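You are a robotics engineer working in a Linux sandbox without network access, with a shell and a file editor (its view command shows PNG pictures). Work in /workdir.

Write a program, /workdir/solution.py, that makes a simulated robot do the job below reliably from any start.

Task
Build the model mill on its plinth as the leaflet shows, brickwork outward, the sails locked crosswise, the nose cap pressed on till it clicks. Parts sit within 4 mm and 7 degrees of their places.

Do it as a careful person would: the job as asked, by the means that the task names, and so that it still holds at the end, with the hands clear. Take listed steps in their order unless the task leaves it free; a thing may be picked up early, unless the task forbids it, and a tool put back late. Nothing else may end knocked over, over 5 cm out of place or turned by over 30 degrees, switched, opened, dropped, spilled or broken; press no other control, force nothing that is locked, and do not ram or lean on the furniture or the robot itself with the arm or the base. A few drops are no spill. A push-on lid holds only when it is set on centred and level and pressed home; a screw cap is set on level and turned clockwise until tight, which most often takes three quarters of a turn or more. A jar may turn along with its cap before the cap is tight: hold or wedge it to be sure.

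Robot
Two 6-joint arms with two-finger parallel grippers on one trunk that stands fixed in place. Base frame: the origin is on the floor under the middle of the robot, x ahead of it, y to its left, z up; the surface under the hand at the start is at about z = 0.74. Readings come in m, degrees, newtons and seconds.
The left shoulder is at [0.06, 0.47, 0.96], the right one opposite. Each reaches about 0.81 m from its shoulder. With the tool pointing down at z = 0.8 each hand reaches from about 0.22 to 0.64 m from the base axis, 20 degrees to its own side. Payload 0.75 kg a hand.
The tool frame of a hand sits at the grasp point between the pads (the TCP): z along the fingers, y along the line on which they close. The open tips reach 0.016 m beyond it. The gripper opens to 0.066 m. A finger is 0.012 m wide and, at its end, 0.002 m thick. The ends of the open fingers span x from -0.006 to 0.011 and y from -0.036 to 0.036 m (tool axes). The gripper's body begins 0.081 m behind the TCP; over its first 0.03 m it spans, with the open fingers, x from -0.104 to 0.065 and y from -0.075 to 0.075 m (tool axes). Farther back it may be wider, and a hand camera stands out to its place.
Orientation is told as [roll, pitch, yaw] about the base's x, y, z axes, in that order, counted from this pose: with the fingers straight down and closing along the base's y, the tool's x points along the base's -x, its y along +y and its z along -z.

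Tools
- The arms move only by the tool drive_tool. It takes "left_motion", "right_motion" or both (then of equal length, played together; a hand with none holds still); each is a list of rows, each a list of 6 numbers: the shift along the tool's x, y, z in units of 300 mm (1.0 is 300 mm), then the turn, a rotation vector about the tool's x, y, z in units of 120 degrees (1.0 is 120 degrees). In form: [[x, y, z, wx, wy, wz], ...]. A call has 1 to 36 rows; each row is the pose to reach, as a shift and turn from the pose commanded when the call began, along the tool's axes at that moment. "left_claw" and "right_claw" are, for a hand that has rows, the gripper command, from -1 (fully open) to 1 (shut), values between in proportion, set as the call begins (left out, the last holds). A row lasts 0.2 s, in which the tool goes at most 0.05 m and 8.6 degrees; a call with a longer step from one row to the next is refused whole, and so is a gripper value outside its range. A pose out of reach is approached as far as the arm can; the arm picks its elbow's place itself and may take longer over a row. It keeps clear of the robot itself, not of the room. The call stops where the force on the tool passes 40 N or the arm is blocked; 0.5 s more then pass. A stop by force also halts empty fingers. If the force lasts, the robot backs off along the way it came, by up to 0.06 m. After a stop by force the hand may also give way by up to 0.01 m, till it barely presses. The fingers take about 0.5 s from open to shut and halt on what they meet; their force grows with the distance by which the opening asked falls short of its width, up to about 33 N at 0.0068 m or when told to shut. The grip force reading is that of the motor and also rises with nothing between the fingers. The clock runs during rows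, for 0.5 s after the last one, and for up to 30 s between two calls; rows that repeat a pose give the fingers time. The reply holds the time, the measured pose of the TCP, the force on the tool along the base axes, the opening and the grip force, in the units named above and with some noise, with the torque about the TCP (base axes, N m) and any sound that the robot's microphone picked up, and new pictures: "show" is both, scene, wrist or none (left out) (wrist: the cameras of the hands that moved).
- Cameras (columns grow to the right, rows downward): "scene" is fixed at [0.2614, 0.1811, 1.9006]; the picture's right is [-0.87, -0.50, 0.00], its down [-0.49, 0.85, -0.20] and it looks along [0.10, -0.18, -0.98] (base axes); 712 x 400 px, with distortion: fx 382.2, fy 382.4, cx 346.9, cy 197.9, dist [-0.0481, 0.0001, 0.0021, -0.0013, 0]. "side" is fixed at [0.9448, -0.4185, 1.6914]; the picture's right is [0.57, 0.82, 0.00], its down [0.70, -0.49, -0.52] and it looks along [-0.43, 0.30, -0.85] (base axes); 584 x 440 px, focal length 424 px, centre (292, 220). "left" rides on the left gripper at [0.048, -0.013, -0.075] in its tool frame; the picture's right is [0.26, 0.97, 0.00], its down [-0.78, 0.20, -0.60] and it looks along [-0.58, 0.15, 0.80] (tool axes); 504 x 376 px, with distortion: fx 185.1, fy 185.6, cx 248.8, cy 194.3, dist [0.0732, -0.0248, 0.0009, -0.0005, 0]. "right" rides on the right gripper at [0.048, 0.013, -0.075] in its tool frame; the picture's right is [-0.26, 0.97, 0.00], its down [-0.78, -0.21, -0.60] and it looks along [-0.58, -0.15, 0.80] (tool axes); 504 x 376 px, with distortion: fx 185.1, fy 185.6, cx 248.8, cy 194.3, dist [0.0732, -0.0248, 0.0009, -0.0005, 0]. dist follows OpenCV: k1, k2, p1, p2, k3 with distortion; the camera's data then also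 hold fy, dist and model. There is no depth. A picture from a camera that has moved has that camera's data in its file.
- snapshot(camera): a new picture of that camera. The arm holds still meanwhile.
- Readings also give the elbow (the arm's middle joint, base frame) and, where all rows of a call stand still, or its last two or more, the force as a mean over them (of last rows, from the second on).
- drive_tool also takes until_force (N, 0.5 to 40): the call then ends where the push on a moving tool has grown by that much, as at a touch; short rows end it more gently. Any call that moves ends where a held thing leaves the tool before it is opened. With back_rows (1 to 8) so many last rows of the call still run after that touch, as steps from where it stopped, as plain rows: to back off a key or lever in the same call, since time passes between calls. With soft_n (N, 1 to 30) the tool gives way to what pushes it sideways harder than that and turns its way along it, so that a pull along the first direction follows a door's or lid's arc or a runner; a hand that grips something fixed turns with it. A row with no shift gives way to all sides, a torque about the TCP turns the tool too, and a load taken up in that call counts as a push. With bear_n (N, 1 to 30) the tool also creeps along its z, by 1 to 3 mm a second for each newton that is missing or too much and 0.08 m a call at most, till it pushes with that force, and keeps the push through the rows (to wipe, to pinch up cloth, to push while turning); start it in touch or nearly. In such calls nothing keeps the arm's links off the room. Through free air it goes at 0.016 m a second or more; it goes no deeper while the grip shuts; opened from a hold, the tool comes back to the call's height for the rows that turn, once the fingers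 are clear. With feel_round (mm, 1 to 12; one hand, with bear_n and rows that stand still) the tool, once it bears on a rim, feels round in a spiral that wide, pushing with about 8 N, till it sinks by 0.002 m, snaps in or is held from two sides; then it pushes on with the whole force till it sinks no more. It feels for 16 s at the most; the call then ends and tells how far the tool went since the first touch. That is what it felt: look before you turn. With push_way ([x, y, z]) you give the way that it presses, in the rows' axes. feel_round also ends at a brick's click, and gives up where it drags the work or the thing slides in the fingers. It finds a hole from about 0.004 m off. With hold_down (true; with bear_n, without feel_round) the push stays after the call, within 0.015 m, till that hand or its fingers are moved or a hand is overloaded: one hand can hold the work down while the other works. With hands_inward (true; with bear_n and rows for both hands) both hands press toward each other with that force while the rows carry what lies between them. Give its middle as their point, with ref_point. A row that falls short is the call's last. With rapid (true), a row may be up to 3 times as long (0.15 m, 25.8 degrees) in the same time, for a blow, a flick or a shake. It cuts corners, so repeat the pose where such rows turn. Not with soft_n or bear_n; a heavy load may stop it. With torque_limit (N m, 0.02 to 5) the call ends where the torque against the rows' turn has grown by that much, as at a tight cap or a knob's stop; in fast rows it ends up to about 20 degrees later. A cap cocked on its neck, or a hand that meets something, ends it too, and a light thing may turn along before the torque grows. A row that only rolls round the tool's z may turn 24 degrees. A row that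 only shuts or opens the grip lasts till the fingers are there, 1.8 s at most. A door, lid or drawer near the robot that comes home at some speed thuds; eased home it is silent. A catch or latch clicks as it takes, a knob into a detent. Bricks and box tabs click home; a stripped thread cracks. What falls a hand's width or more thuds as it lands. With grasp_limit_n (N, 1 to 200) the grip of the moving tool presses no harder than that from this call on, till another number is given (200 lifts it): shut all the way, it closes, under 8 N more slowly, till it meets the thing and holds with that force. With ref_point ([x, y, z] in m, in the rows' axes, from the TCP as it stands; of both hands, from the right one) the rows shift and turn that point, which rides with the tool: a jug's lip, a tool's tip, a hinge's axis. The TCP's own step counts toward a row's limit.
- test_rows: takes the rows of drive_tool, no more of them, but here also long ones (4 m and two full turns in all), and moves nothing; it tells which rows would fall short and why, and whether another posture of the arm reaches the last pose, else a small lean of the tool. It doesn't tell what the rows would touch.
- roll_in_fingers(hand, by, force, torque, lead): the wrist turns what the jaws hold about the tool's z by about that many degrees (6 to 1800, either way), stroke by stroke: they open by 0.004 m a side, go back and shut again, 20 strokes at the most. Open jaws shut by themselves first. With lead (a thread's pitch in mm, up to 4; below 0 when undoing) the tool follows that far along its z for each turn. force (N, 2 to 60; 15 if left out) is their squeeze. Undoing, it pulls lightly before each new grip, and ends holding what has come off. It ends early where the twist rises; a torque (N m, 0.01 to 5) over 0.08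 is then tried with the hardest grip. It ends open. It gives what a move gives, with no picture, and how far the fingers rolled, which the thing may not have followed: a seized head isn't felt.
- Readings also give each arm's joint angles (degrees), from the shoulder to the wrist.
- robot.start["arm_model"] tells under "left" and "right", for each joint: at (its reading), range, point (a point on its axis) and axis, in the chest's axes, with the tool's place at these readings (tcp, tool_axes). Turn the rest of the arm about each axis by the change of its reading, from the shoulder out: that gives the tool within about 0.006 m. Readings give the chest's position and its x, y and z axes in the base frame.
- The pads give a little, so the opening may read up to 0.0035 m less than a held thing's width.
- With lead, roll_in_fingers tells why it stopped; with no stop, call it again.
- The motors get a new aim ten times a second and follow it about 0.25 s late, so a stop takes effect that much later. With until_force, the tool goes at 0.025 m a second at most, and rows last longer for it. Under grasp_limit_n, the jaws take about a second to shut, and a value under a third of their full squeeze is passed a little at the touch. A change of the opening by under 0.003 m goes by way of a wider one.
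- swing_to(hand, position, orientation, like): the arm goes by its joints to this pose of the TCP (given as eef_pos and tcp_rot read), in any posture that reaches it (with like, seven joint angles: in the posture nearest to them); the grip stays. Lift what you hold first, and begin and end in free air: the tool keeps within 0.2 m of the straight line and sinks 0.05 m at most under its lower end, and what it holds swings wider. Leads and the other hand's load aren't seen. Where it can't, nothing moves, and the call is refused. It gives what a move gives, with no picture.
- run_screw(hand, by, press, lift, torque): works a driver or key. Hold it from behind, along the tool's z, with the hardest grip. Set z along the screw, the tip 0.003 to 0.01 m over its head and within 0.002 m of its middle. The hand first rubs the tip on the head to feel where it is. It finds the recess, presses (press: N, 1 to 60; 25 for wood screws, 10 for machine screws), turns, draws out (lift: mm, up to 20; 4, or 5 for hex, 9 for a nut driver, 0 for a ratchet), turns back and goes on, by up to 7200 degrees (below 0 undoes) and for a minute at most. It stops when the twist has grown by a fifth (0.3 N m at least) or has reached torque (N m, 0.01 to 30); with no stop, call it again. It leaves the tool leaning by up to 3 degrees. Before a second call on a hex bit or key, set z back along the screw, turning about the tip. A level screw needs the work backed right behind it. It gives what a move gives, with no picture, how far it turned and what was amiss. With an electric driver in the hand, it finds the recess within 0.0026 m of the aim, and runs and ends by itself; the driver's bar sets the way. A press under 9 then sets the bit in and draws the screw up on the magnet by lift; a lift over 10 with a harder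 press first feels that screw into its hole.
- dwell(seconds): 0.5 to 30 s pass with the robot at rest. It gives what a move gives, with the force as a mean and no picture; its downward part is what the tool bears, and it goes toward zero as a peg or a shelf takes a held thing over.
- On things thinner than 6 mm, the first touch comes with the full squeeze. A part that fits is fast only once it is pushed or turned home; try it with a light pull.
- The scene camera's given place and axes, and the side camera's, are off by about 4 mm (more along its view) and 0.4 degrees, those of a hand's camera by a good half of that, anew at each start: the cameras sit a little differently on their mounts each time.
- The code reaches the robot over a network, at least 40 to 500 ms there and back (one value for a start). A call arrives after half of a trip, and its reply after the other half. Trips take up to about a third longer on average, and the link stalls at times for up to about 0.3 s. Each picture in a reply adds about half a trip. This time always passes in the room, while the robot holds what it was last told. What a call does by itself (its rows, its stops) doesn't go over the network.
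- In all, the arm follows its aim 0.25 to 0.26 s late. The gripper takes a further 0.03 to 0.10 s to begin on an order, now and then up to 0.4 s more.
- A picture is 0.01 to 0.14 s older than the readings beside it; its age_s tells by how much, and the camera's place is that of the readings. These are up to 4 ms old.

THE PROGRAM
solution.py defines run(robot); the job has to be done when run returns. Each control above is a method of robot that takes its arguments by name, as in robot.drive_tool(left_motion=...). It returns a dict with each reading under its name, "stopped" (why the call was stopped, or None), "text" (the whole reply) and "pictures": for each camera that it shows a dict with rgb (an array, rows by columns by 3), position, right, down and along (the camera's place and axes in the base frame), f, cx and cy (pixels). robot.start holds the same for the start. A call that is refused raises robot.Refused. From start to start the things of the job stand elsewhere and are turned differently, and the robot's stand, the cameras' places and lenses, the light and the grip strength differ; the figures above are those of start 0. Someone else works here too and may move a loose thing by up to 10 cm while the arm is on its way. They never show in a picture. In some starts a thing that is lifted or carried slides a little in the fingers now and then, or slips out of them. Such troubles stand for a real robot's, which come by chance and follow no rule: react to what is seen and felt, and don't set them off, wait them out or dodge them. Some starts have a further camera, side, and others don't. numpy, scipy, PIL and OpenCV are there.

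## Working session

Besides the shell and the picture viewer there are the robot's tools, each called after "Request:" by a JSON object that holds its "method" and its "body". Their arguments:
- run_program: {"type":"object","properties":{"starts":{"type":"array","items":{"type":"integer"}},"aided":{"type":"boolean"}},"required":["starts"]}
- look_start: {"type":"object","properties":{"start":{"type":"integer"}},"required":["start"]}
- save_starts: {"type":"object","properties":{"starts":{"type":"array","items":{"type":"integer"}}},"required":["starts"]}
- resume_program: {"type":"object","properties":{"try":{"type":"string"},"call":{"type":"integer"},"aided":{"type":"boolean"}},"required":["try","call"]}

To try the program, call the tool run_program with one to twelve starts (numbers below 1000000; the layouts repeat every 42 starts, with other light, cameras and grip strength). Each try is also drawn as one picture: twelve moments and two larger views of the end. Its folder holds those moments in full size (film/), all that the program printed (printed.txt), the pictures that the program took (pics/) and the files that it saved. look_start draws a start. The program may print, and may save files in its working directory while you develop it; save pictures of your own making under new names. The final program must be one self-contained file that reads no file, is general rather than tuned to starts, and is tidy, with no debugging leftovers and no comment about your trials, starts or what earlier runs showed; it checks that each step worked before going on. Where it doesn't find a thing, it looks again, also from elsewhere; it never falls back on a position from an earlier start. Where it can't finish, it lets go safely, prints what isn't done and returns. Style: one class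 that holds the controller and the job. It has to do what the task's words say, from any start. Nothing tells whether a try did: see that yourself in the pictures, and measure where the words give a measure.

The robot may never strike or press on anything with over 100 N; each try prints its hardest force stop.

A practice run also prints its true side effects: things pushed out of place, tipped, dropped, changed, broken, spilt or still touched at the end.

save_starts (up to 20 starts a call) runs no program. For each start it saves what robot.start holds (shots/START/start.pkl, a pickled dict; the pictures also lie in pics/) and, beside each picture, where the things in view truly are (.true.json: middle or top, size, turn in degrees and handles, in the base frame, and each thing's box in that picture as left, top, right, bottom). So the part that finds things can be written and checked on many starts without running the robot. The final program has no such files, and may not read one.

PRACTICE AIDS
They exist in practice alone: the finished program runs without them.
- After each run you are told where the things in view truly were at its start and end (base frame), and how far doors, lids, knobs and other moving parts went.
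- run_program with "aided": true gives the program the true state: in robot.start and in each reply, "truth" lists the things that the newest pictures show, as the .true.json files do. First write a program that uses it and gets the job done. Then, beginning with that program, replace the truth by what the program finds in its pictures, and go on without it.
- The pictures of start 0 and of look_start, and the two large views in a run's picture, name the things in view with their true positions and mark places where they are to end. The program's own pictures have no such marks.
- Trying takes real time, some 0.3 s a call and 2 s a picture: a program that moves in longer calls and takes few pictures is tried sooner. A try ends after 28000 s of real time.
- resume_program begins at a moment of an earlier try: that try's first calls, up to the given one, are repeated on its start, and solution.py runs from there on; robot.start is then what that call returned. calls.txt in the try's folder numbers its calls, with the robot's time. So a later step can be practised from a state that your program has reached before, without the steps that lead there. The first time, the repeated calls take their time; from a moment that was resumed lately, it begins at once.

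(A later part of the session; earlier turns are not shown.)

```bash
cd /workdir; cat src/i_handling.py src/h_plan.py
```

```text
    # ------------------------------------------------------------ handling

    def relabel(self, thing, likeness):
        """Takes a like-looking turn of the thing for its pose."""
        self.redefine(thing, thing.value @ likeness, adjoint(inverse(likeness)) @ self.rates(thing))

    def relabel_for(self, step, thing):
        """Takes the like-looking turn that is nearest to the step's seat."""
        seat, frame = self.seat(step), self.where(thing)
        self.relabel(thing, min(thing.model.likenesses, key=lambda likeness: apart(seat, frame @ likeness)[1]))

    def make_room(self, arm, tools):
        """Sends the other arm home if it is near where this one is to work; gives the balls of that space."""
        other = self.other(arm)
        space = self.arm_balls(arm, self.postures(arm, np.array(tools)), WIDEST, self.load_balls(arm)).reshape(-1, 4)
        if not least_gap(self.body(other), space) > 20 * MM:
            self.go_home(other)
        return space

    def inspect(self, thing):
        """Looks at a loose part from two sides and works out anew how it lies; its holders and seats are the likeliest."""
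        spot, views, seen_from = self.middle(thing), [], np.zeros(3)
        distances = np.array([0.06, 0.1, 0.15]) + thing.model.radius
        painted = thing.value[:3, :3] @ thing.model.patches[0][0][1] if thing.model.patches else np.zeros(3)

        def dislike(ways):
            return 8 * (ways[:, 2] - 0.75) ** 2 + 6 * (ways @ seen_from) ** 2 - 2 * np.abs(ways @ painted)

        for arm in sorted(self.arms * 2, key=lambda arm: np.linalg.norm(arm.shoulder - spot)):
            if len(views) < 2 and self.face(arm, spot, distances, dislike):
                views.append(self.look(arm.camera))
                seen_from = unit(views[-1].pose[:3, 3] - spot)
        if views:
            homes = [self.mat.value @ holder for holder in thing.holders] + [self.seat(step) for step in self.open_steps(thing)]
            homes = [home for home in homes if np.linalg.norm(carry(home, thing.model.centre) - spot) < 20 * MM]
            at_home = [self.judge(thing, home, spread(1, 1.5), views) for home in homes]
            choices = [(score + 0.1, frame) for score, frame in at_home]
            choices += [self.judge(thing, thing.value, spread(2, 4), views), self.identify(thing, spot, views)]
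            score, frame = max(choices, key=lambda choice: choice[0])
            self.inspected = score, views, thing.value  # DEV
            rejections = sum(np.linalg.norm(spot - old) < 15 * MM for old in thing.false_spots)
            if score < SURE + 0.05 - 0.06 * min(rejections + 2 * self.threaded(thing), 2):
                thing.known = False
                thing.false_spots.append(spot)
                raise Trouble(f"the {thing.name} is not where it was seen")
            self.put(thing, frame, spread(1.5, 2))
            self.study_again(views, thing)

    def locate(self, thing):
        """Makes sure where a loose part is and how it lies; if it is not where it was seen, it is searched for."""
        for _ in range(3):
            if not thing.known:
                self.search(thing)
            with contextlib.suppress(Trouble):
                return self.inspect(thing)
        raise Trouble(f"the {thing.name} was not found")

    def close_on(self, arm, thing, tool, width, squeeze=FULL_SQUEEZE):
        """Brings the open hand to a pose on a thing, guided by its camera, and shuts it."""
        def goal(back):
            return self.where(thing) @ tool @ pose(-Z * back)

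        arm.width = width
        if not thing.holder and thing not in self.built.values():
            self.make_room(arm, [goal(0), goal(STANDOFF)])
        self.set_gap(arm, opening(width))
        self.travel(arm, self.postures(arm, goal(STANDOFF)))
        arm.way_back, planned = arm.tool, goal(0)
        for back, within in ((STANDOFF / 2, 2 * MM), (0, 2 * MM), (0, 1.2 * MM)):
            score = self.look(arm.camera, thing).scores.get(thing, 1)
            if back and score < SURE - 0.05 or apart(planned, goal(0))[0] > 8 * MM:
                thing.doubts += 1
                raise Trouble(f"the {thing.name} is not where the hand is")
            self.settle(arm, goal(back), within)
        self.set_gap(arm, 0, grasp_limit_n=squeeze)
        self.gripped = arm.gap  # DEV
        if not max(width - 5 * MM, EMPTY_GAP) < arm.gap < width + 8 * MM:
            thing.doubts += 1
            raise Trouble(f"the fingers missed the {thing.name}")

    def take(self, arm, thing, grasp):
        """Takes a thing from where it lies, or from the other hand."""
        tool, width, slant = grasp
        giver, way_out = thing.holder, self.way_out(thing)
        may_jam = slant and width < THIN and self.in_holder(thing)
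        self.close_on(arm, thing, tool, width, 5 + 2 * self.failures if may_jam else FULL_SQUEEZE)
        self.hand_to(thing, arm)
        arm.way_back = None
        if giver:
            self.let_go(giver)
        else:
            self.draw_out(arm, way_out, may_jam)
        if may_jam:
            self.set_gap(arm, 0, grasp_limit_n=FULL_SQUEEZE)
        self.take_stock(arm, slant)

    def draw_out(self, arm, way, may_jam):
        """Frees the held thing. If it does not follow a light pull, it is worked loose, or failing that let go."""
        start, thing = arm.tool, arm.load
        for vigour in (0, 0.7, 1, 1)[bool(may_jam):] if self.in_holder(thing) else ():
            lengths = np.linspace((arm.tool - start)[2, 3] + MM, 14 * MM, 3 + int(24 * vigour))
            self.rub(arm, np.array([shifted(start, Z * length) for length in lengths]), Z, vigour, pull=2.5 * Z * vigour)
            self.say("  drawn", vigour, (arm.tool - start)[:3, 3] / MM)  # DEV
            if (arm.tool - start)[2, 3] > 11.5 * MM:
                break
        else:
            if self.in_holder(thing):
                self.let_go(arm)
                raise Trouble(f"the {thing.name} sticks in its holder")
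        self.glide(arm, shifted(start, way), 6 * MM)
        self.unsettle_mat(0.7)

    def take_stock(self, arm, slant):
        """Finds how the thing sits in the fingers, which centre it and may have turned it square."""
        thing, view = arm.load, self.snapshot(arm.camera)
        self.unsettle(thing, spread(1.2, (2 + abs(slant) / DEG / 4, 3, 2)) / SLIDING)
        if slant:
            pivot = pose(PINCH - Z * arm.width * abs(np.sin(slant)) / 2)
            guesses = [pivot @ pose(turn=X * slant * share) @ inverse(pivot) @ thing.value for share in (0, 0.5, 1)]
            thing.value = max(guesses, key=lambda guess: self.judge(thing, arm.tool @ guess, spread(2, 4), [view])[0])
        self.study(view, thing)

    def let_go(self, arm):
        """Eases off, opens the fingers and draws the hand back."""
        self.follow(arm, [arm.joints])
        if arm.load:
            self.hand_to(arm.load, None)
        arm.way_back = arm.tool @ pose(-Z * STANDOFF)
        self.back_off(arm)

    def back_off(self, arm):
        """Goes back the way the hand came, as far as that is within reach."""
        if not arm.load:
            self.set_gap(arm, opening(arm.width))
        twist, arm.way_back = twist_between(arm.tool, arm.way_back), None
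        postures = self.postures(arm, np.array([nudged(arm.tool, twist * share) for share in np.linspace(0, 1, 6)[1:]]))
        self.follow(arm, [*postures[np.isfinite(postures).all(1)]] or [arm.joints])

    def look_on(self, arm, point, dislike, size, space=None):
        """Turns the camera of a free hand on what the other hand holds, or is about to seat."""
        self.set_gap(arm, WIDEST)
        return self.face(arm, point, np.array([0.07, 0.1, 0.15]) + min(size, 50 * MM), dislike, space)

    @staticmethod
    def off_broadside(thing, ways):
        """The cost of looking at a held thing from these directions rather than at its broad side."""
        return 8 * (ways[:, 2] - 0.4) ** 2 - 4 * np.abs(ways @ thing.holder.tool[:3, 1])

    def change_grasp(self, thing, frame, taking):
        """Hands the thing over at the given pose, or else lays it down there."""
        arm, other = thing.holder, self.other(thing.holder)
        goal = frame @ inverse(thing.value)
        self.go_home(other)
        self.travel(arm, self.postures(arm, goal if taking else shifted(goal, Z * LIFT)))
        self.look(arm.camera, thing)
        if taking:
            if self.look_on(other, self.middle(thing), lambda ways: self.off_broadside(thing, ways), thing.model.radius):
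                self.unsettle(thing, SLACKS[1])
                self.look(other.camera, thing)
            self.take(other, thing, taking)
        else:
            arm.way_back = arm.tool
            self.glide(arm, frame @ inverse(thing.value), 6 * MM)
            self.let_go(arm)
            self.put(thing, come_to_rest(thing.model, frame, lambda points: self.ground(points, thing)), spread(3, 5))

    def in_holder(self, thing):
        spots = [carry(self.mat.value @ holder, thing.model.centre) for holder in thing.holders]
        return any(np.linalg.norm(spot - self.middle(thing)) < 5 * MM for spot in spots)

    def loose_parts(self, step):
        return [thing for thing in self.parts if thing.model is step.model and thing not in self.built.values()]

    def pick_up(self, step, parking=False):
        """Takes up one of the parts that suit the step, a stray one first."""
        things = self.loose_parts(step)
        for thing in things:
            if thing.doubts or not (thing.known and self.in_holder(thing)):
                self.locate(thing)
        strays = [thing for thing in things if not self.in_holder(thing)]
        _, thing, arm, grasp = self.choose_pick(step, strays or things, parking)
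        if not thing:
            raise Trouble(f"no grasp was found for the {step.name}")
        self.take(arm, thing, grasp)
        return thing

    def fetch(self, step):
        """Gets the step's part into a hand that can seat it; a grasp with which that has failed counts for less."""
        for _ in range(8):
            thing = self.arms[0].load or self.arms[1].load or self.pick_up(step)
            arm = thing.holder
            if self.threaded(thing):
                self.relabel_for(step, thing)
                return thing
            costs = self.seating_costs(arm, step, thing, inverse(thing.value)[None], arm.width) + 4 * arm.wear
            change = self.choose_change(step, thing) if costs.min() > PASSING + 2 else (np.inf,)
            if change[0] + 1 < costs.min():
                self.change_grasp(thing, *change[1:])
            elif np.isfinite(costs.min()):
                self.relabel(thing, inverse(step.model.likenesses[costs.argmin()]))
                return thing
            else:
                break
        raise Trouble(f"the {step.name} cannot be seated as it is held")

    def park(self, thing):
        """Lays a held part down where it can be had when its turn comes."""
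        step = self.steps[self.parts.index(thing)]
        with self.with_mill_before(step):
            _, frame, _ = self.choose_change(step, thing, parking=True)
        if frame is None:
            raise Trouble(f"there is no room for the {thing.name}")
        self.change_grasp(thing, frame, None)

    def look_ahead(self, step):
        """Checks on the loose parts that the pictures cast doubt on, and moves those that the mill would hem in."""
        for arm in self.arms:
            if arm.load and arm.load.model is step.model:
                return
            if arm.load:
                self.park(arm.load)
        for later, thing in zip(self.steps, self.parts):
            if thing.known and thing not in self.built.values() and thing.doubts > 2:
                self.locate(thing)
            if thing.known and thing.moves_left and self.steps.index(later) > self.steps.index(step):
                at_first, at_its_turn = self.taking_costs(later, thing)
                if at_its_turn < max(6, at_first + 4):
                    thing.moves_left = 0
                elif np.isinf(at_first) or self.choose_pick(later, [thing], parking=True)[1]:
                    thing.moves_left -= 1
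                    self.park(self.pick_up(later, parking=True))

    # ------------------------------------------------------------ planning

    def step_named(self, name):
        return next(step for step in self.steps if step.name == name)

    def seat(self, step):
        """Where the step's part belongs; the light sail goes crosswise to the dark one, however that has turned."""
        base = self.where(self.built[step.base]) if step.base in self.built else self.seat(self.step_named(step.base))
        seat = base @ step.seat
        if step.name == "light sail" and "dark sail" in self.built:
            return frames_of(seat[:3, 3], -self.built["dark sail"].value[:3, 0], seat[:3, 2])
        return seat

    def drawn_place(self, step):
        """Where the leaflet has the step's part, whatever play there is in the parts below."""
        return (self.plinth.value if step.base == "plinth" else self.drawn_place(self.step_named(step.base))) @ step.seat

    def depth_in(self, step, thing):
        """How far the thing has entered the step's seat; nought if it is elsewhere."""
        x, y, z = carry(inverse(self.seat(step)), self.middle(thing)) - thing.model.centre
        return max(thing.model.entry - z, 0) * (np.hypot(x, y) < 6 * MM and z > -5 * MM)

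    def threaded(self, thing):
        """Whether the thing stays on the shaft by itself."""
        if "head" not in self.built:
            return False
        x, y, z = carry(inverse(self.built["head"].value) @ self.where(thing), thing.model.balance) - SHAFT_TIP
        return np.hypot(y, z) < 6 * MM and (3 * MM < x < 60 * MM or self.clicked and thing is self.parts[-1])

    def open_steps(self, thing):
        """The steps whose seats are ready for the thing."""
        return [step for step in self.steps
                if step.model is thing.model and step.base in self.built and step.name not in self.built]

    def way_out(self, thing):
        """The shift that frees a part from where it lies, or from a seat in which it sits amiss.
        Nothing is drawn off the shaft, for the mill would come along."""
        for step in self.open_steps(thing):
            if self.depth_in(step, thing):
                return self.seat(step)[:3, 2] * (self.depth_in(step, thing) + HOVER) * (not self.threaded(thing))
        return Z * LIFT

    def reach_costs(self, arm, thing, tools, widths, way):
        """The cost of having the hand on the thing at these poses, with room to back off and to shift the given way."""
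        stations = tools, tools @ pose(-Z * STANDOFF), shifted(tools, way / 2), shifted(tools, way)
        postures = self.postures(arm, np.array(stations))
        costs = posture_cost(postures).max(0) + 0.4 * (1 + tools[..., 2, 2]) + 0.2 * np.abs(postures[0, ..., 3])
        fine = np.isfinite(costs) & (np.ptp(postures, axis=0).max(-1) < 50 * DEG)
        costs[~fine] = np.inf
        costs += self.failures * self.random.random(costs.shape)
        if fine.any():
            balls = self.arm_balls(arm, postures[:, fine], opening(np.broadcast_to(widths, fine.shape)[fine]))
            costs[fine] += crowding(self.clearance(balls[..., None, :], [thing], 24 * MM), balls).max(0)
        return costs

    def seating_costs(self, arm, step, thing, tools, widths):
        seat = self.seat(step)
        way = seat[:3, 2] * (thing.model.entry + HOVER)
        return self.reach_costs(arm, thing, seat @ thing.model.likenesses[:, None] @ tools, widths, way)

    def costs_to_go(self, step, thing, changes, parking=False):
        """For each arm and grasp, the cost of seating the thing with at most so many changes of grasp."""
        model, grasps = thing.model, grasps_of(thing.model)
        costs = np.array([self.seating_costs(arm, step, thing, grasps.tools, grasps.widths).min(0) for arm in self.arms])
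        costs += grasps.costs
        if changes and grasps.passing is None:
            grasps.passing = np.array([passing_costs(model, *grasp).min(0) for grasp in zip(grasps.tools, grasps.widths)])
            grasps.down, grasps.up = (next(laying_costs(model, grasps.tools, grasps.widths, down)) for down in (True, False))
        for _ in range(changes):
            by_laying = (grasps.down.min(1) + (grasps.up.min(1) + costs.min(0)).min(1, keepdims=True)).min(0)
            costs = np.minimum(np.minimum(costs, by_laying), (grasps.passing + costs[::-1, None]).min(2))
        return np.array([by_laying] * 2) if parking else costs

    def cheapest_pick(self, things, to_go):
        """The best way to take up one of the like things: cost, thing, arm and grasp (tool's pose, width, slant)."""
        likenesses, grasps = things[0].model.likenesses, grasps_of(things[0].model)
        best = np.inf, None, None, None
        choices = itertools.product(zip(MAKESHIFTS, grasps.extras), things, zip(self.arms, to_go))
        for (how, extras), thing, (arm, more) in choices:
            costs = extras + grasps.costs + more
            worth = costs < best[0]
            if worth.any():
                tools = makeshift(likenesses[:, None] @ grasps.tools, grasps.widths, *how)[:, worth]
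                widths = grasps.widths[worth]
                costs = costs[worth] + self.reach_costs(arm, thing, self.where(thing) @ tools, widths, self.way_out(thing))
                index = np.unravel_index(costs.argmin(), costs.shape)
                if costs[index] < best[0]:
                    best = costs[index], thing, arm, (tools[index], widths[index[1]], how[0])
        return best

    def choose_pick(self, step, things, parking=False):
        best = (np.inf,) if parking else self.cheapest_pick(things, self.costs_to_go(step, things[0], 0))
        if best[0] > PASSING + 2:
            best = self.cheapest_pick(things, self.costs_to_go(step, things[0], 3, parking))
        self.plan_cost = best[0], 0  # DEV
        return best

    @contextlib.contextmanager
    def with_mill_before(self, step, without=()):
        """Plans as if the mill stood as it will when the step's turn comes, and the given things were gone."""
        room, gone = self.room, [thing for thing in without if thing.known]
        self.room = room + [(earlier.model, self.seat(earlier)) for earlier in self.steps[:self.steps.index(step)]]
        for thing in gone:
            thing.known = False
        try:
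            yield
        finally:
            self.room = room
            for thing in gone:
                thing.known = True

    def taking_costs(self, step, thing):
        """The cost of taking the step's part from where it lies, once the earlier parts are out of the way:
        before the mill is begun, and at the part's turn."""
        costs = []
        for stage in (self.steps[0], step):
            with self.with_mill_before(stage, self.parts[:self.steps.index(step)]):
                costs.append(self.cheapest_pick([thing], (0, 0))[0])
        return costs

    def free_spots(self, thing, radius):
        """Places on the mat with so much room round them, the nearer ones first."""
        reach = MAT_HALF - radius - 15 * MM
        spots = carry(self.mat.value, level_grid(*zip(-reach, reach), 15 * MM).reshape(-1, 3))
        patch = level_grid(*[span(2 * radius + 20 * MM)] * 2, 8 * MM).reshape(-1, 3) + Z * 6 * MM
        patch = patch[np.linalg.norm(patch, axis=1) < radius + 12 * MM]
        spots = spots[self.clearance(np.insert(spots[:, None] + patch, 3, 0, 2), [thing]) > 5 * MM]
        chosen = []
        for spot in spots[np.argsort(np.linalg.norm(spots[:, :2] - [0.3, 0], axis=1))]:
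            if all(np.linalg.norm(spot - other) > 50 * MM for other in chosen):
                chosen.append(spot)
        return np.reshape(chosen[:20], (-1, 3))

    def lowest_release(self, thing):
        """For a part that cannot be laid down as it is held: the pose over the mat from which it has least far to fall."""
        arm, corners = thing.holder, np.insert(carry(thing.value, thing.model.corners), 3, 2 * MM, 1)
        tools = centred_at(thing.model, self.free_spots(thing, 35 * MM), ANY_TURNS) @ inverse(thing.value)
        lifts = self.mat.value[2, 3] + MM - (hand_at(tools, opening(arm.width), corners) @ [0, 0, 1, -1]).min(-1)
        tools = shifted(tools, np.outer(lifts, Z))
        costs = 99 + lifts / (3 * MM) + self.reach_costs(arm, thing, tools, arm.width, Z * LIFT)
        for k in np.argsort(costs)[:np.isfinite(costs).sum()]:
            if self.clearance(hand_at(tools[k], arm.width, self.load_balls(arm)), [thing]) > -MM:
                return costs[k], tools[k] @ thing.value, None
        return np.inf, None, None

    def cheapest_change(self, thing, costs, leaving, taking, way):
        """The best of the poses at which one grasp leaves the thing and one of those priced in `costs` takes it:
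        cost, pose, and the new grasp."""
        giver, grasps, best = thing.holder, grasps_of(thing.model), (np.inf, None, None)
        giving = self.reach_costs(giver, thing, leaving @ inverse(thing.value), giver.width, way)
        leaving, taking, giving = leaving[giving < 6], taking[giving < 6], giving[giving < 6]
        for index in zip(*np.unravel_index(np.argsort(costs, None)[:30 * bool(len(giving))], costs.shape)):
            if costs[index] + giving.min() + 1.5 < best[0]:
                tool, width = thing.model.likenesses[index[1]] @ grasps.tools[index[2]], grasps.widths[index[2]]
                both = costs[index] + giving + self.reach_costs(self.arms[index[0]], thing, taking @ tool, width, way)
                if both.min() < best[0]:
                    best = both.min(), leaving[both.argmin()], (tool, width, 0)
        return best

    def choose_change(self, step, thing, parking=False):
        """How to get a better grasp on a held thing: the cost, its pose for the change, and the other hand's
        grasp on it there, or None if it is to be laid down."""
        model, grasps, giver = thing.model, grasps_of(thing.model), thing.holder
        held, to_go = inverse(thing.value), self.costs_to_go(step, thing, 2)[:, None]
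        passing, best = passing_costs(model, held, giver.width) + to_go, (np.inf, None, None)
        passing[self.arms.index(giver)] = np.inf
        if np.isfinite(passing.min()) and not parking:
            frames = centred_at(model, carry(self.mat.value, MEETING_PLACES), ANY_TURNS)
            best = self.cheapest_change(thing, passing, frames, frames, 0 * Z)
        downs, ups = laying_costs(model, held[None], giver.width, True)
        laying = [down.min() + up + grasps.costs + to_go for down, up in zip(downs, grasps.up)]
        for k in np.argsort([costs.min() for costs in laying]):
            if laying[k].min() < best[0]:
                likeness, spots, rest = downs[k].argmin(), self.free_spots(thing, model.radius), model.rests[k]
                flat, tilted = (rest @ tilt @ model.likenesses[likeness, :3, :3]
                                for tilt in (np.eye(3), turn_onto(ups[k, likeness, 0], rest[2])))
                hand = (hand_at(shifted(held, -model.centre), opening(giver.width)) @ np.r_[tilted[2], -1]).min()
                low, high = (-((model.corners - model.centre) @ turn[2]).min() for turn in (flat, tilted))
                high = np.clip(MM - hand, high, high + LET_FALL + 2 * MM)
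                leaving = centred_at(model, spots + Z * high, spins(24)[:, :3, :3] @ tilted)
                taking = centred_at(model, spots + Z * (low + 2 * MM), spins(24)[:, :3, :3] @ flat)
                cost, frame, _ = self.cheapest_change(thing, laying[k], leaving, taking, Z * LIFT)
                best = min(best, (cost, frame, None), key=lambda choice: choice[0])
        return best if np.isfinite(best[0]) else self.lowest_release(thing)
```

```bash
cd /workdir; cat src/f_motion.py src/b_models.py
```

```text
    # ------------------------------------------------------------ moving

    @staticmethod
    def postures(arm, tools):
        """The joint readings at which the tool truly has these poses."""
        return joints_for(0, inverse(arm.base.value) @ tools @ nudged(np.eye(4), -arm.play.value)) - arm.error

    @staticmethod
    def arm_balls(arm, joints, gap, load=np.zeros((0, 4))):
        frames = [arm.base.value @ frame for frame in joint_frames(0, joints + arm.error)]
        joined = np.stack([frames[k][..., :3, 3] for k in (0, 2, 3)], -2)
        centres = LIMBS[:, :3] @ joined
        limbs = np.concatenate([centres, np.broadcast_to(LIMBS[:, 3:], centres.shape[:-1] + (1,))], -1)
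        other_camera = np.nonzero((SHUT_HAND[:, 0] > 30 * MM) & (SHUT_HAND[:, 1] * arm.camera.value[1, 3] < 0))[0]
        return np.concatenate([np.delete(hand_at(frames[-1], gap, load), other_camera, -2), limbs], -2)

    def body(self, arm):
        """The arm's balls as it stands."""
        return self.arm_balls(arm, arm.joints, arm.gap)

    @staticmethod
    def load_balls(arm):
        skin = carry(arm.load.value, arm.load.model.skin) if arm.load else np.zeros((0, 3))
        return np.c_[skin, np.full(len(skin), 2 * MM)]

    def clearance(self, balls, ignoring=(), enough=15 * MM, furniture=True):
        """For each set of balls, the room left to the things and the furniture."""
        flat = balls.reshape(-1, 4)
        gaps = np.full(len(flat), enough)
        low, high = (flat[:, :3] - flat[:, 3:]).min(0), (flat[:, :3] + flat[:, 3:]).max(0)
        things = [(thing.model, self.where(thing)) for thing in self.things() if thing not in ignoring]
        for model, frame in self.room * furniture + things:
            centre = carry(frame, model.centre)
            if np.linalg.norm(centre - np.clip(centre, low, high)) < model.radius + enough:
                gaps = np.minimum(gaps, gaps_to(model, frame, flat, enough))
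        return gaps.reshape(balls.shape[:-1]).min(-1)

    def arm_clearance(self, arm, postures, enough=15 * MM):
        """The room that the arm has in these postures, with what it holds and with the other arm where it is."""
        balls = self.arm_balls(arm, postures, arm.gap, self.load_balls(arm))
        return np.minimum(self.clearance(balls, [arm.load], enough), least_gap(balls, self.body(self.other(arm))))

    def send(self, arm, aims, **options):
        """Plays commanded poses as rows."""
        poses = [arm.commanded]
        for aim in aims:
            start, (distance, angle) = poses[-1], apart(poses[-1], aim)
            count = int(max(distance / 0.048, angle / (8.3 * DEG))) + 1
            poses += [nudged(start, twist_between(start, aim) * (k + 1) / count) for k in range(count)]
        poses = poses[1:]
        while poses:
            rows = [twist_between(arm.commanded, aim) / spread(300, 120) for aim in poses[:36]]
            rows = list(itertools.takewhile(lambda row: np.abs(row).max() < 1, rows))
            reply = self.robot.drive_tool(**{f"{arm.name}_motion": np.array(rows).tolist()}, **options)
            arm.commanded, poses = poses[len(rows) - 1], poses[len(rows):]
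            self.check_move(reply, [arm])

    def check_move(self, reply, arms):
        """Takes the readings, and makes sure that the move ran to its end and nothing was lost on the way."""
        self.note(reply)
        mishap = reply["stopped"] or "out of reach" in reply["text"] and "a pose was out of reach"
        for arm in arms if mishap else ():
            arm.commanded, arm.lost_aim = arm.reading if reply["stopped"] else self.aim_for(arm, arm.joints), True
        for arm, thing in [(arm, arm.load) for arm in arms if arm.load and arm.gap < EMPTY_GAP]:
            self.hand_to(thing, None)
            thing.known, mishap = False, f"the {thing.name} left the {arm.name} hand"
        if mishap:
            raise Trouble(mishap)

    @staticmethod
    def aim_for(arm, posture, way=0, force=np.zeros(3)):
        """The pose to command for a posture: it makes up for the droop, leads each joint by its friction
        the way it is to turn, and adds what presses the tool with the given force."""
        frames = joint_frames(arm.shoulder, posture)
        torques = weight_torques(frames)
        friction = np.array([0.25, 0.22 + 0.077 * abs(torques[1]), 0.48, 0.15, 0.15, 0.3]) * DEG
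        pressing = GIVE * (force @ frames[-1][:3, :3] @ tool_rates(frames)[:3])
        aim = posture - DROOP * torques + friction * way + pressing + arm.bias
        return joint_frames(arm.shoulder, np.minimum(aim, FARTHEST_AIM))[-1]

    def follow(self, arm, postures, forces=np.zeros(3)):
        """Goes through the postures, pushing with the given forces, and comes to rest in the last."""
        if not np.isfinite(postures).all():
            raise Trouble(f"the {arm.name} arm does not reach that far")
        ways = np.clip(np.diff(postures, axis=0, prepend=[arm.joints]) / (0.04 * DEG), -1, 1)
        aims = [self.aim_for(arm, *row) for row in zip(postures, ways, np.broadcast_to(forces, (len(ways), 3)))]
        self.send(arm, aims + [aims[-1], self.aim_for(arm, postures[-1])])

    def glide(self, arm, goal, step=15 * MM):
        """Moves the tool in a straight line."""
        (distance, angle), twist = apart(arm.tool, goal), twist_between(arm.tool, goal)
        count = int(max(distance / step, angle / (5 * DEG))) + 1
        self.follow(arm, self.postures(arm, np.array([nudged(arm.tool, twist * (k + 1) / count) for k in range(count)])))

    def rub(self, arm, tools, axis, vigour, pull=np.zeros(3)):
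        """Goes through the poses, swaying to and fro across the axis."""
        sideways, outward, _ = frames_of(0 * Z, tools[0, :3, 3] - arm.shoulder, axis)[:3, :3].T
        waves = np.sin(np.outer(np.arange(len(tools)), (1, 1.6)) + self.random.uniform(0, 2 * np.pi, 2))
        waves[-1] = 0
        ways = vigour * waves @ [outward, sideways]
        self.follow(arm, self.postures(arm, shifted(tools, 1.6 * MM * ways)), 0.7 * ways + pull)

    def settle(self, arm, goal, within, lenient=np.zeros(3)):
        """Brings the tool to a pose through free air, learning by how much each joint misses its aim.
        A miss counts less along the lenient direction."""
        for _ in range(4):
            miss = carry(goal, PINCH) - carry(arm.tool, PINCH)
            if np.linalg.norm(miss - 0.7 * lenient * (miss @ lenient)) < within and apart(arm.tool, goal)[1] < within / 0.05:
                break
            self.glide(arm, goal)
            arm.bias = np.clip(arm.bias + 0.2 * (self.postures(arm, goal) - arm.joints), -DEG, DEG)

    def regain_aim(self, arm):
        """Rows count from the commanded pose, which a stop leaves unsure; a swing to the spot sets it anew."""
        aim = self.aim_for(arm, arm.joints)
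        turn = Rotation.from_matrix(aim[:3, :3] @ POINTING_DOWN).as_euler("xyz", degrees=True)
        try:
            self.note(self.robot.swing_to(hand=arm.name, position=aim[:3, 3].tolist(), orientation=turn.tolist()))
            arm.commanded, arm.lost_aim = aim, False
        except self.robot.Refused:
            arm.lost_aim = True

    def set_gap(self, arm, gap, **options):
        if gap < WIDEST or arm.gap < WIDEST - MM:
            options[f"{arm.name}_claw"] = float(np.clip(1 - 2 * gap / WIDEST, -1, 1))
            self.send(arm, [arm.commanded], **options)

    @staticmethod
    def path_through(corners, step, turn):
        """Postures along straight lines between postures, so close that the tool shifts and turns by no more than given."""
        path = []
        for start, end in zip(corners, corners[1:]):
            tools = joint_frames(0, np.linspace(start, end, 5))[-1]
            count = int(4 * np.max([np.divide(apart(a, b), (step, turn)) for a, b in zip(tools, tools[1:])])) + 1
            path += list(np.linspace(start, end, max(count, int(np.abs(end - start).max() / (2 * turn)) + 1) + 1)[1:])

    def detours(self, arm, paths):
        """Ways to prolong one of the paths: raising the arm, drawing the hand back, then whatever chance offers."""
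        def raised(posture, degrees):
            return posture - np.eye(6)[1] * degrees * DEG

        def drawn(posture, shift):
            return joints_for(0, joint_frames(0, posture)[-1] @ pose(shift))

        yield from ((paths[0], raised(paths[0][0], degrees)) for degrees in (4, 12))
        yield paths[0], drawn(paths[0][0], -Z * 45 * MM)
        yield paths[-1], raised(paths[-1][-1], 15)
        while True:
            path = paths[self.random.integers(len(paths))]
            yield path, np.r_[arm.home[:3], path[-1][3:]]
            yield path, drawn(path[-1], self.random.normal(-15 * Z, 30) * MM)
            yield path, raised(path[-1], 5) + self.random.normal(0, [6, 6, 12, 12, 15, 25]) * DEG

    def route(self, arm, goal):
        """Corners of a free path to a posture, or None; near its ends it may be as close to things as they are."""
        ends = np.array([arm.joints, goal])
        places, rooms = joint_frames(0, ends)[-1][:, :3, 3], self.arm_clearance(arm, ends)
        rooms = np.minimum(rooms - 2 * MM, 0.55 * rooms)

        def is_free(*corners):
            path = self.path_through(corners, 8 * MM, 4 * DEG)
            ramps = rooms + 0.15 * np.linalg.norm(joint_frames(0, path)[-1][:, None, :3, 3] - places, axis=2)
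            return (self.arm_clearance(arm, path) > np.minimum(ramps.min(1), 12 * MM)).all()

        if is_free(*ends):
            return list(ends)
        trees = [[[end]] for end in ends]
        growths = [self.detours(arm, tree) for tree in trees]
        for side in (0, 1) * 80:
            path, via = next(growths[side])
            via = np.clip(via, LOWEST, HIGHEST)
            if np.isfinite(via).all() and is_free(path[-1], via):
                trees[side].append(path + [via])
                for mate in trees[1 - side][-3:]:
                    if is_free(via, mate[-1]):
                        return (path + [via] + mate[::-1])[::1 - 2 * side]
        return None

    def travel(self, arm, goal, may_ask=True):
        """Goes to a posture on a free path; the other arm may be asked to make way."""
        other = self.other(arm)
        if not np.isfinite(goal).all():
            raise Trouble(f"the {arm.name} arm does not reach that far")
        room = least_gap(self.arm_balls(arm, goal, arm.gap), self.body(other))
        corners = room > 0 and self.route(arm, goal)
        if not corners and may_ask and not other.load:
            self.go_home(other)
            corners = self.route(arm, goal)
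        if not corners:
            raise Trouble(f"the {arm.name} arm has no free way")
        self.take_route(arm, corners)

    def take_route(self, arm, corners):
        path = np.vstack([arm.joints, self.path_through(corners, 28 * MM if arm.load else 38 * MM, 7 * DEG)])
        self.follow(arm, np.vstack([path[:2].mean(0), path[1:-1], 0.3 * path[-2] + 0.7 * path[-1], path[-1]]))
        arm.bias = arm.bias * 0.6
        if arm.load:
            self.unsettle(arm.load, spread(0.6, 1.5))
        if arm.lost_aim and self.arm_clearance(arm, arm.joints) > 10 * MM:
            self.regain_aim(arm)

    def go_home(self, arm):
        if np.abs(arm.joints - arm.home)[:3].max() > 5 * DEG:
            self.travel(arm, np.r_[arm.home[:5], np.clip(arm.joints[5], -1.5, 1.5)], may_ask=False)

    def face(self, arm, point, distances, dislike, clear_of=None):
        """Points the hand's camera at a point; `dislike` prices the directions from there to the camera."""
        slopes, bearings, rolls, distances = (grid.ravel()[:, None] for grid in np.meshgrid(
            np.arange(5, 90, 16) * DEG, np.arange(0, 360, 20) * DEG, np.arange(0, 360, 45) * DEG, distances))
        level = np.cos(bearings) * X + np.sin(bearings) * Y
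        back, across = np.cos(slopes) * level + np.sin(slopes) * Z, np.cross(Z, level)
        tools = frames_of(point + back * distances, across * np.cos(rolls) + np.cross(back, across) * np.sin(rolls), -back)
        tools = shifted(tools, tools[:, :3, 0] * (0.25 * distances - 25 * MM))
        postures, eyes = self.postures(arm, tools), (tools @ arm.camera.value)[:, :3, 3]
        costs = posture_cost(postures) + np.abs(postures - arm.joints) @ EFFORT
        costs += dislike(unit(eyes - point)) + 15 * distances[:, 0]
        order = np.argsort(costs + self.failures * self.random.random(len(costs)))[:np.isfinite(costs).sum()]
        for batch in np.array_split(order, len(order) // 60 + 1)[:12] if len(order) else ():
            fine = self.arm_clearance(arm, postures[batch]) > 12 * MM
            if clear_of is not None:
                fine &= least_gap(self.arm_balls(arm, postures[batch], arm.gap), clear_of) > 20 * MM
            for k in batch[fine][:8]:
                near = point + unit(eyes[[k]] - point) * 25 * MM
                hidden = any(hides(thing.model, thing.value, eyes[k], near)[0] for thing in self.things() if not thing.holder)
                corners = not hidden and self.route(arm, postures[k])
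                if corners:
                    self.take_route(arm, corners)
                    return True
        return False
# ---------------------------------------------------------------- the kit (millimetres; a part goes in along its -z)

QUARTERS = (0, 90, 180, 270)
TABLE_HEIGHT, MAT_THICKNESS = 0.740, 0.011
MAT_HALF = np.array([0.170, 0.420])
PLINTH_ON_MAT = place(10, 0, 16)
TABLE_AREA = (-0.205, 0.33), (-0.57, 0.59)
SURVEY = (-150, 70), (150, 80), (180, 270), (170, 450), (0, 460), (20, 220), (-160, 200), (-160, 330), (-160, 460)
SURROUNDINGS = [box((-220, 900), 1500, (-100, -11)), box((-1000, 900), (640, 900), (-100, 900))]
ROBOT_STAND = [box((-400, 170), 1400, (0, 865))]
SHAFT_TIP = np.array([-83, 0, 22]) * MM  # on the head
# How hard a part is rubbed about at one attempt after the other to get it in; nought is a straight push.
TAB, FLIMSY_TAB, PEG, SHAFT = (1,), (0.7, 1), (0, 0.8, 1), (0, 0, 0.5, 0.7)
# Where the head is held against the cap's push: point between the fingertips, line of closing, width, cost.
BRACES = [((-1, y, 20), X, 54, 0) for y in (-14, 14)] + [((53.9, 0, 35.8), Z, 47.5, 20)]

# Ranges of log brightness, log red over green and log yellow over blue, relative to the mat.
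COLOURS = {
    "green": ((-0.9, 0.5), (-0.65, -0.25), (0.10, 0.35)),
    "brown": ((-1.2, 0.2), (0.24, 0.45), (0.30, 0.62)),
    "black": ((-1.8, -0.45), (-0.03, 0.12), (-0.02, 0.15)),
    "white": ((-0.25, 1.2), (0.03, 0.11), (0.07, 0.19)),
    "red": ((-1.1, 0.5), (0.55, 1.30), (0.28, 0.72)),
    "beech": ((-0.7, 0.9), (0.11, 0.23), (0.24, 0.50)),
    "blue": ((-0.9, 0.4), (-0.50, -0.10), (-0.90, -0.30)),
    "yellow": ((-0.8, 0.5), (0.12, 0.32), (0.60, 1.50)),
    "orange": ((-0.9, 0.4), (0.38, 0.70), (0.55, 1.20)),
    "brick": ((-0.7, 0.3), (0.30, 0.80), (0.30, 0.75)),
}


def spins(count):
    return np.array([place(yaw=360 * k / count) for k in range(count)])


def fixture(solids, marks=(), colours=(), pitch=4.0, patches=()):
    return Record(**vars(shape(solids, marks, pitch)), colours=colours, patches=patches)


def part(solids, marks, colours, likenesses, gates, grips, patches=(), grip_pitch=15):
    """Likenesses are the turns that leave the part looking the same.
    A grip is (point between the fingertips, line of closing, width, cost)."""
    model = fixture(solids, marks, colours, 1.5, patches)
    return Record(**vars(model), likenesses=likenesses, gates=gates, entry=gates[0].height, grips=grips, grip_pitch=grip_pitch,
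                  grasps=None, rests=resting_turns(model, likenesses))


def gate(height, vigours, depth=4.5):
    """A height over its seat at which a part has to be lined up, and how far past that the hand aims."""
    return Record(height=height * MM, vigours=vigours, depth=depth * MM)


def peg(low, high):
    return np.vstack([box(24, 24, (low, high - 3)), box(21.8, 21.8, (low + 1, high))])


def mat_model():
    holders = [moved(box(51.8, 17.8, (0, 11.8)), -105, 170 + 50 * k, -30) for k in range(4)]
    holders += [moved(box(51.8, 16, (0, 8.8)), -95, -250 - 45 * k) for k in range(4)]
    holders += [moved(box(27.8, 42, (0, 12)), 135, 65), moved(box(17.8, 33.8, (0, 11)), 135, -40)]
    holders += [moved(box(20, 31.8, (0, 12)), -105, 385)]
    holders += [moved(box(29, 7.7, (0, 11.5)), 30, y) for y in (-255, -355)]
    pins = [moved(turned((5, 0), (5, 7), sides=6), x, y) for x, y in ((120, -305), (-124, 49))]
    stops = [moved(box((75.7, 85.3), 97, (0, 8)), 10, yaw=yaw) for yaw in QUARTERS]
    label = (-161, -147), 110
    solids = [box(339.5, 839.5, (-11, 0)), box(*label, (-1, -0.5)), *holders, *pins, *stops]
    return fixture(solids, [(rectangle(*label, 2, 0.3), Z)])


def leaflet_model():
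    lean = rotation(-Y * 60 * DEG).T
    cells = [rectangle((low, low + 85), 404, 2, 0.3) for low in (12, 97, 182)]
    return fixture([box((0, 297), 420, (-4, 0)) @ lean], [(cell @ lean, Z @ lean) for cell in cells])


def plinth_model():
    posts = [moved(box((36.3, 43), (36.3, 43), (0, 47)), yaw=yaw) for yaw in QUARTERS]
    marks = [(moved(rectangle((35.8, 42.2), 40.7, 2, 0), yaw=yaw), Z) for yaw in QUARTERS]
    marks += [(rectangle((-64.3, -52.6), 20.7, 2, 0), Z), (rectangle((-74.7, -64.4), 30, 2, 0.2), Z)]
    return fixture([box(149.8, 149.8, (-15.8, 0)), *posts], marks, ("green", "black"), 1.5)


def wall_model(width, heights, door):
    grips = [((x, 0, z), Y, 6, abs(x) / 25 + abs(z - 35) / 25) for x in (0, -21, 21) for z in (41, 20)]
    grips += [((x, 0, 24.7), Z, 49.4, 1) for x in (-28, 28)]
    faces = [(rectangle(52, (16, 42), 1, 3 * side), Y * side, (colour,), True)
             for side, colour in ((-1, "brick"), (1, "beech"))]
    patches = [faces, [(rectangle(9, (21, 32), 1, -3), -Y, ("blue",), door)]]
    return part([box(71, 6, (0, 49.4)), box(40, 6, (-11.6, 0))], [(rectangle(width, heights, 1, -3), -Y)],
                ("beech", "brick"), spins(1), [gate(47, PEG), gate(12, TAB)], grips, patches)


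def railing_model():
    bars = [box(108, 4, (0, 3.5)), box(108, 4, (18.7, 23)), box(40, 4, (-9, 0))]
    posts = [moved(box(5, 4, (3.5, 18.7)), 12.87 * k) for k in range(-4, 5)]
    grips = [((12.87 * k, 0, 17), Y, 4, k * k / 3) for k in range(4)] + [((32, 0, 11.5), Z, 23, 1)]
    return part(bars + posts, [], ("white",), spins(2), [gate(9, TAB)], grips)


def step_model():
    grips = [((5, 0, 7), Y, 32, 0), ((6, 0, 11), X, 16, 0.8), ((0, 0, 3.5), X, 28, 0.5), ((-6, 0, 3.5), Y, 32, 0.8)]
    solids = [box(28, 31.8, (0, 7)), box((-2, 14), 31.8, (7, 14)), np.vstack([box(11, 20, (-9, 0)), box(8.5, 17.5, (-11, -1))])]
    return part(solids, [], ("white",), spins(1), [gate(11, TAB)], grips)


def deck_model():
    slots = [(moved(rectangle((56.9, 61.3), 40.9, 2, 0), yaw=yaw), Z) for yaw in QUARTERS]
    solids = [box(132, 132, (-7.8, 0)), peg(0, 18.1), box(70, 70, (-15.9, -7.8))]
    return part(solids, slots, ("brown",), spins(4), [gate(8, PEG)], [((0, 0, 7.5), Y, 24, 0), ((50, 0, -3.9), Z, 8, 2)])


def storey_model(width, colour):
    window = rectangle(6.4, (13.5, 23.9), 0, 0)
    window[:, 0] = width / 2 - window[:, 2] * 3 / 37 + 0.3
    marks = [(moved(window, yaw=yaw), moved(X, yaw=yaw)) for yaw in QUARTERS]
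    grips = [((0, 0, 44), Y, 24, 0), ((0, 0, 24), Y, width - 4, 1.5), ((0, 0, 24), unit(X + Y), width - 4, 1.5)]
    solids = [turned((width - 0.2, 0), (width - 6, 36.9), sides=8), peg(36.9, 55)]
    return part(solids, marks, (colour,), spins(4), [gate(18, PEG)], grips)


def head_model():
    shaft = turned((5.9, -27.9), (5.9, -81), (4, -83))[:, [2, 0, 1]] + Z * 22
    solids = [box((-27.9, 25.9), 39.8, (0, 31.9)), box((25.9, 69.8), 11.8, (12.1, 22.9)), shaft]
    marks = [(rectangle(24.7, 10.7, 2, 31.9), Z), (rectangle((43.6, 64.2), 4.7, 2, 22.9), Z)]
    grips = [((x, 0, 17), Y, 40, abs(x) / 30) for x in (0, -15, 14)] + [((38, 0, 17.5), Y, 12, 1.5), ((-20, 0, 16), Z, 32, 1)]
    return part(solids, marks, ("beech", "white"), spins(1), [gate(18, PEG)], grips)


def roof_model():
    solids = [prism(mirrored([(22.9, 0), (22.9, 9.4), (14.8, 21.1), (0, 27.9)]), 0, 53.9), box(24, 10, (-11.2, 0))]
    grips = [((0, 0, 14), X, 54, 0.3), ((0, 12, 15), X, 54, 0.9), ((0, 0, 5), Y, 46, 0.3), ((16, 0, 5), Y, 46, 0.9)]
    grips += [((x, -3.5, 9.7), rotation(X * 30 * DEG) @ Y, 43.4, 7 + abs(x) / 10) for x in (0, -10, 10)]
    return part(solids, [], ("blue",), spins(2), [gate(11.5, FLIMSY_TAB, 3.5)], grips, grip_pitch=10)


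def fantail_model():
    wheel = prism(mirrored([(7.7, 0.1), (18.4, 11), (18.4, 26.2), (7.7, 36.9)]), 1, 3.9)
    grips = [((0, 0, 24), Y, 4, 0), ((4, 0, 30), Y, 4, 0.4), ((10, 0, 20), Y, 4, 0.5)]
    grips += [((0, 0, 18.5), rotation(Y * tilt * DEG) @ X, width, cost)
              for tilt, width, cost in ((0, 37, 0.5), (45, 37, 0.9), (33, 39.7, 3))]
    solids = [wheel, box(27.8, 3.9, (0, 5.8)), box(20, 3.9, (-9.5, 0))]
    return part(solids, [], ("yellow",), spins(2), [gate(10, FLIMSY_TAB, 3.2)], grips, grip_pitch=7.5)


def sail_model(hub_side, colour, heights):
    arm = np.vstack([box((8.4, 22.4), 15.9, 9.9), rectangle(5, 3.8, 0, 88)])
    cloth = box((27.5, 86.6), (2, 27), 2)
    solids = [arm, moved(arm, yaw=180), cloth, moved(cloth, yaw=180), box(16.8, 15.9, sorted((0, 5 * hub_side))),
              turned((15.6, 5 * hub_side), (15.6, 16.8 * hub_side))]
    marks = [(circle(6.8, 16.8 * hub_side), Z * hub_side), (circle(6.8, 0), -Z * hub_side)]
    grips = [((19, 0, 0), Y, 16, 0.2), ((0, 0, 5 * hub_side), Y, 16, 0), ((19, 0, 0), Z, 10, 1), ((38, 10.2, 0), Y, 34, 2)]
    bar, canvas = np.outer([-40, -28, -16, 16, 28, 40], X), np.outer([-70, -60, -45, 45, 60, 70], X + Y / 4)
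    patches = [[(points, side, paint, True) for side in (Z, -Z)]
               for points, paint in ((bar, (colour,)), (canvas, ("white", "beech")))]
    gates = [gate(height, SHAFT) for height in heights]
    return part(solids, marks, (colour, "white", "beech", "brown"), spins(2), gates, grips, patches)


def ring_model():
    marks = [(circle(6.7, 11), Z), (circle(6.7, 0), -Z)]
    likenesses = np.vstack([spins(16), spins(16) @ pose(Z * 11 * MM, X * np.pi)])
    return part([turned((15.4, 0), (15.4, 11))], marks, ("orange",), likenesses, [gate(54.6, SHAFT)], [((0, 0, 5.5), Y, 16, 0)])


def cap_model():
    solid = turned((17.4, 0), (17.4, 15.2), (13.2, 17), (6.3, 19))
    return part([solid], [(circle(6.5, 0), -Z)], ("red",), spins(32), [gate(8, SHAFT)], [((0, 0, 8.5), Y, 18, 0)])


def kit():
    """The parts in the leaflet's order: name, model, what it sits on, its seat there, and its holders on the mat."""
    window_wall, railing = wall_model(20.4, (15, 37), door=False), railing_model()
    wall_holders = [place(-105, 170 + 50 * k, 12.4, yaw) for k in range(4) for yaw in (-30, 150)]
    railing_holders = [place(-95, -250 - 45 * k, 9.7) for k in range(4)]

    def on_shaft(x, yaw=0):
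        return pose(np.array([x, 0, 22]) * MM, -Y * 90 * DEG) @ place(yaw=yaw)

    return [
        *[(f"{side} window wall", window_wall, "plinth", place(yaw=yaw) @ place(y=-39), wall_holders)
          for side, yaw in (("back", 90), ("right", 0))],
        ("door wall", wall_model(21, (9.3, 42.2), door=True), "plinth", place(-39, yaw=-90), wall_holders),
        ("left window wall", window_wall, "plinth", place(y=39, yaw=180), wall_holders),
        ("doorstep", step_model(), "plinth", place(-58), [place(-105, 385, 12, yaw) for yaw in (0, 180)]),
        ("deck", deck_model(), "plinth", place(z=57.4), []),
        *[(f"{side} railing", railing, "deck", place(yaw=yaw) @ place(y=-59.1), railing_holders)
          for side, yaw in (("back", 90), ("left", 180), ("right", 0), ("front", 270))],
        ("wide storey", storey_model(58, "black"), "deck", place(), []),
        ("medium storey", storey_model(52, "white"), "wide storey", place(z=37), []),
        ("narrow storey", storey_model(46, "red"), "medium storey", place(z=37), []),
        ("head", head_model(), "narrow storey", place(z=37), []),
        ("fantail", fantail_model(), "head", place(53.9, 0, 23), [place(135, -40, 11.2, 90)]),
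        ("roof", roof_model(), "head", place(z=32), [place(135, 65, 12.3, 90)]),
        ("ring", ring_model(), "head", on_shaft(-28.4), []),
        ("dark sail", sail_model(-1, "brown", [42.6]), "head", on_shaft(-57.3, -45), []),
        ("light sail", sail_model(1, "beech", [25.9, 10.3]), "head", on_shaft(-57.3, 45), [place(30, -305, 16.1, 90)]),
        ("nose cap", cap_model(), "head", on_shaft(-75), []),
    ]
```

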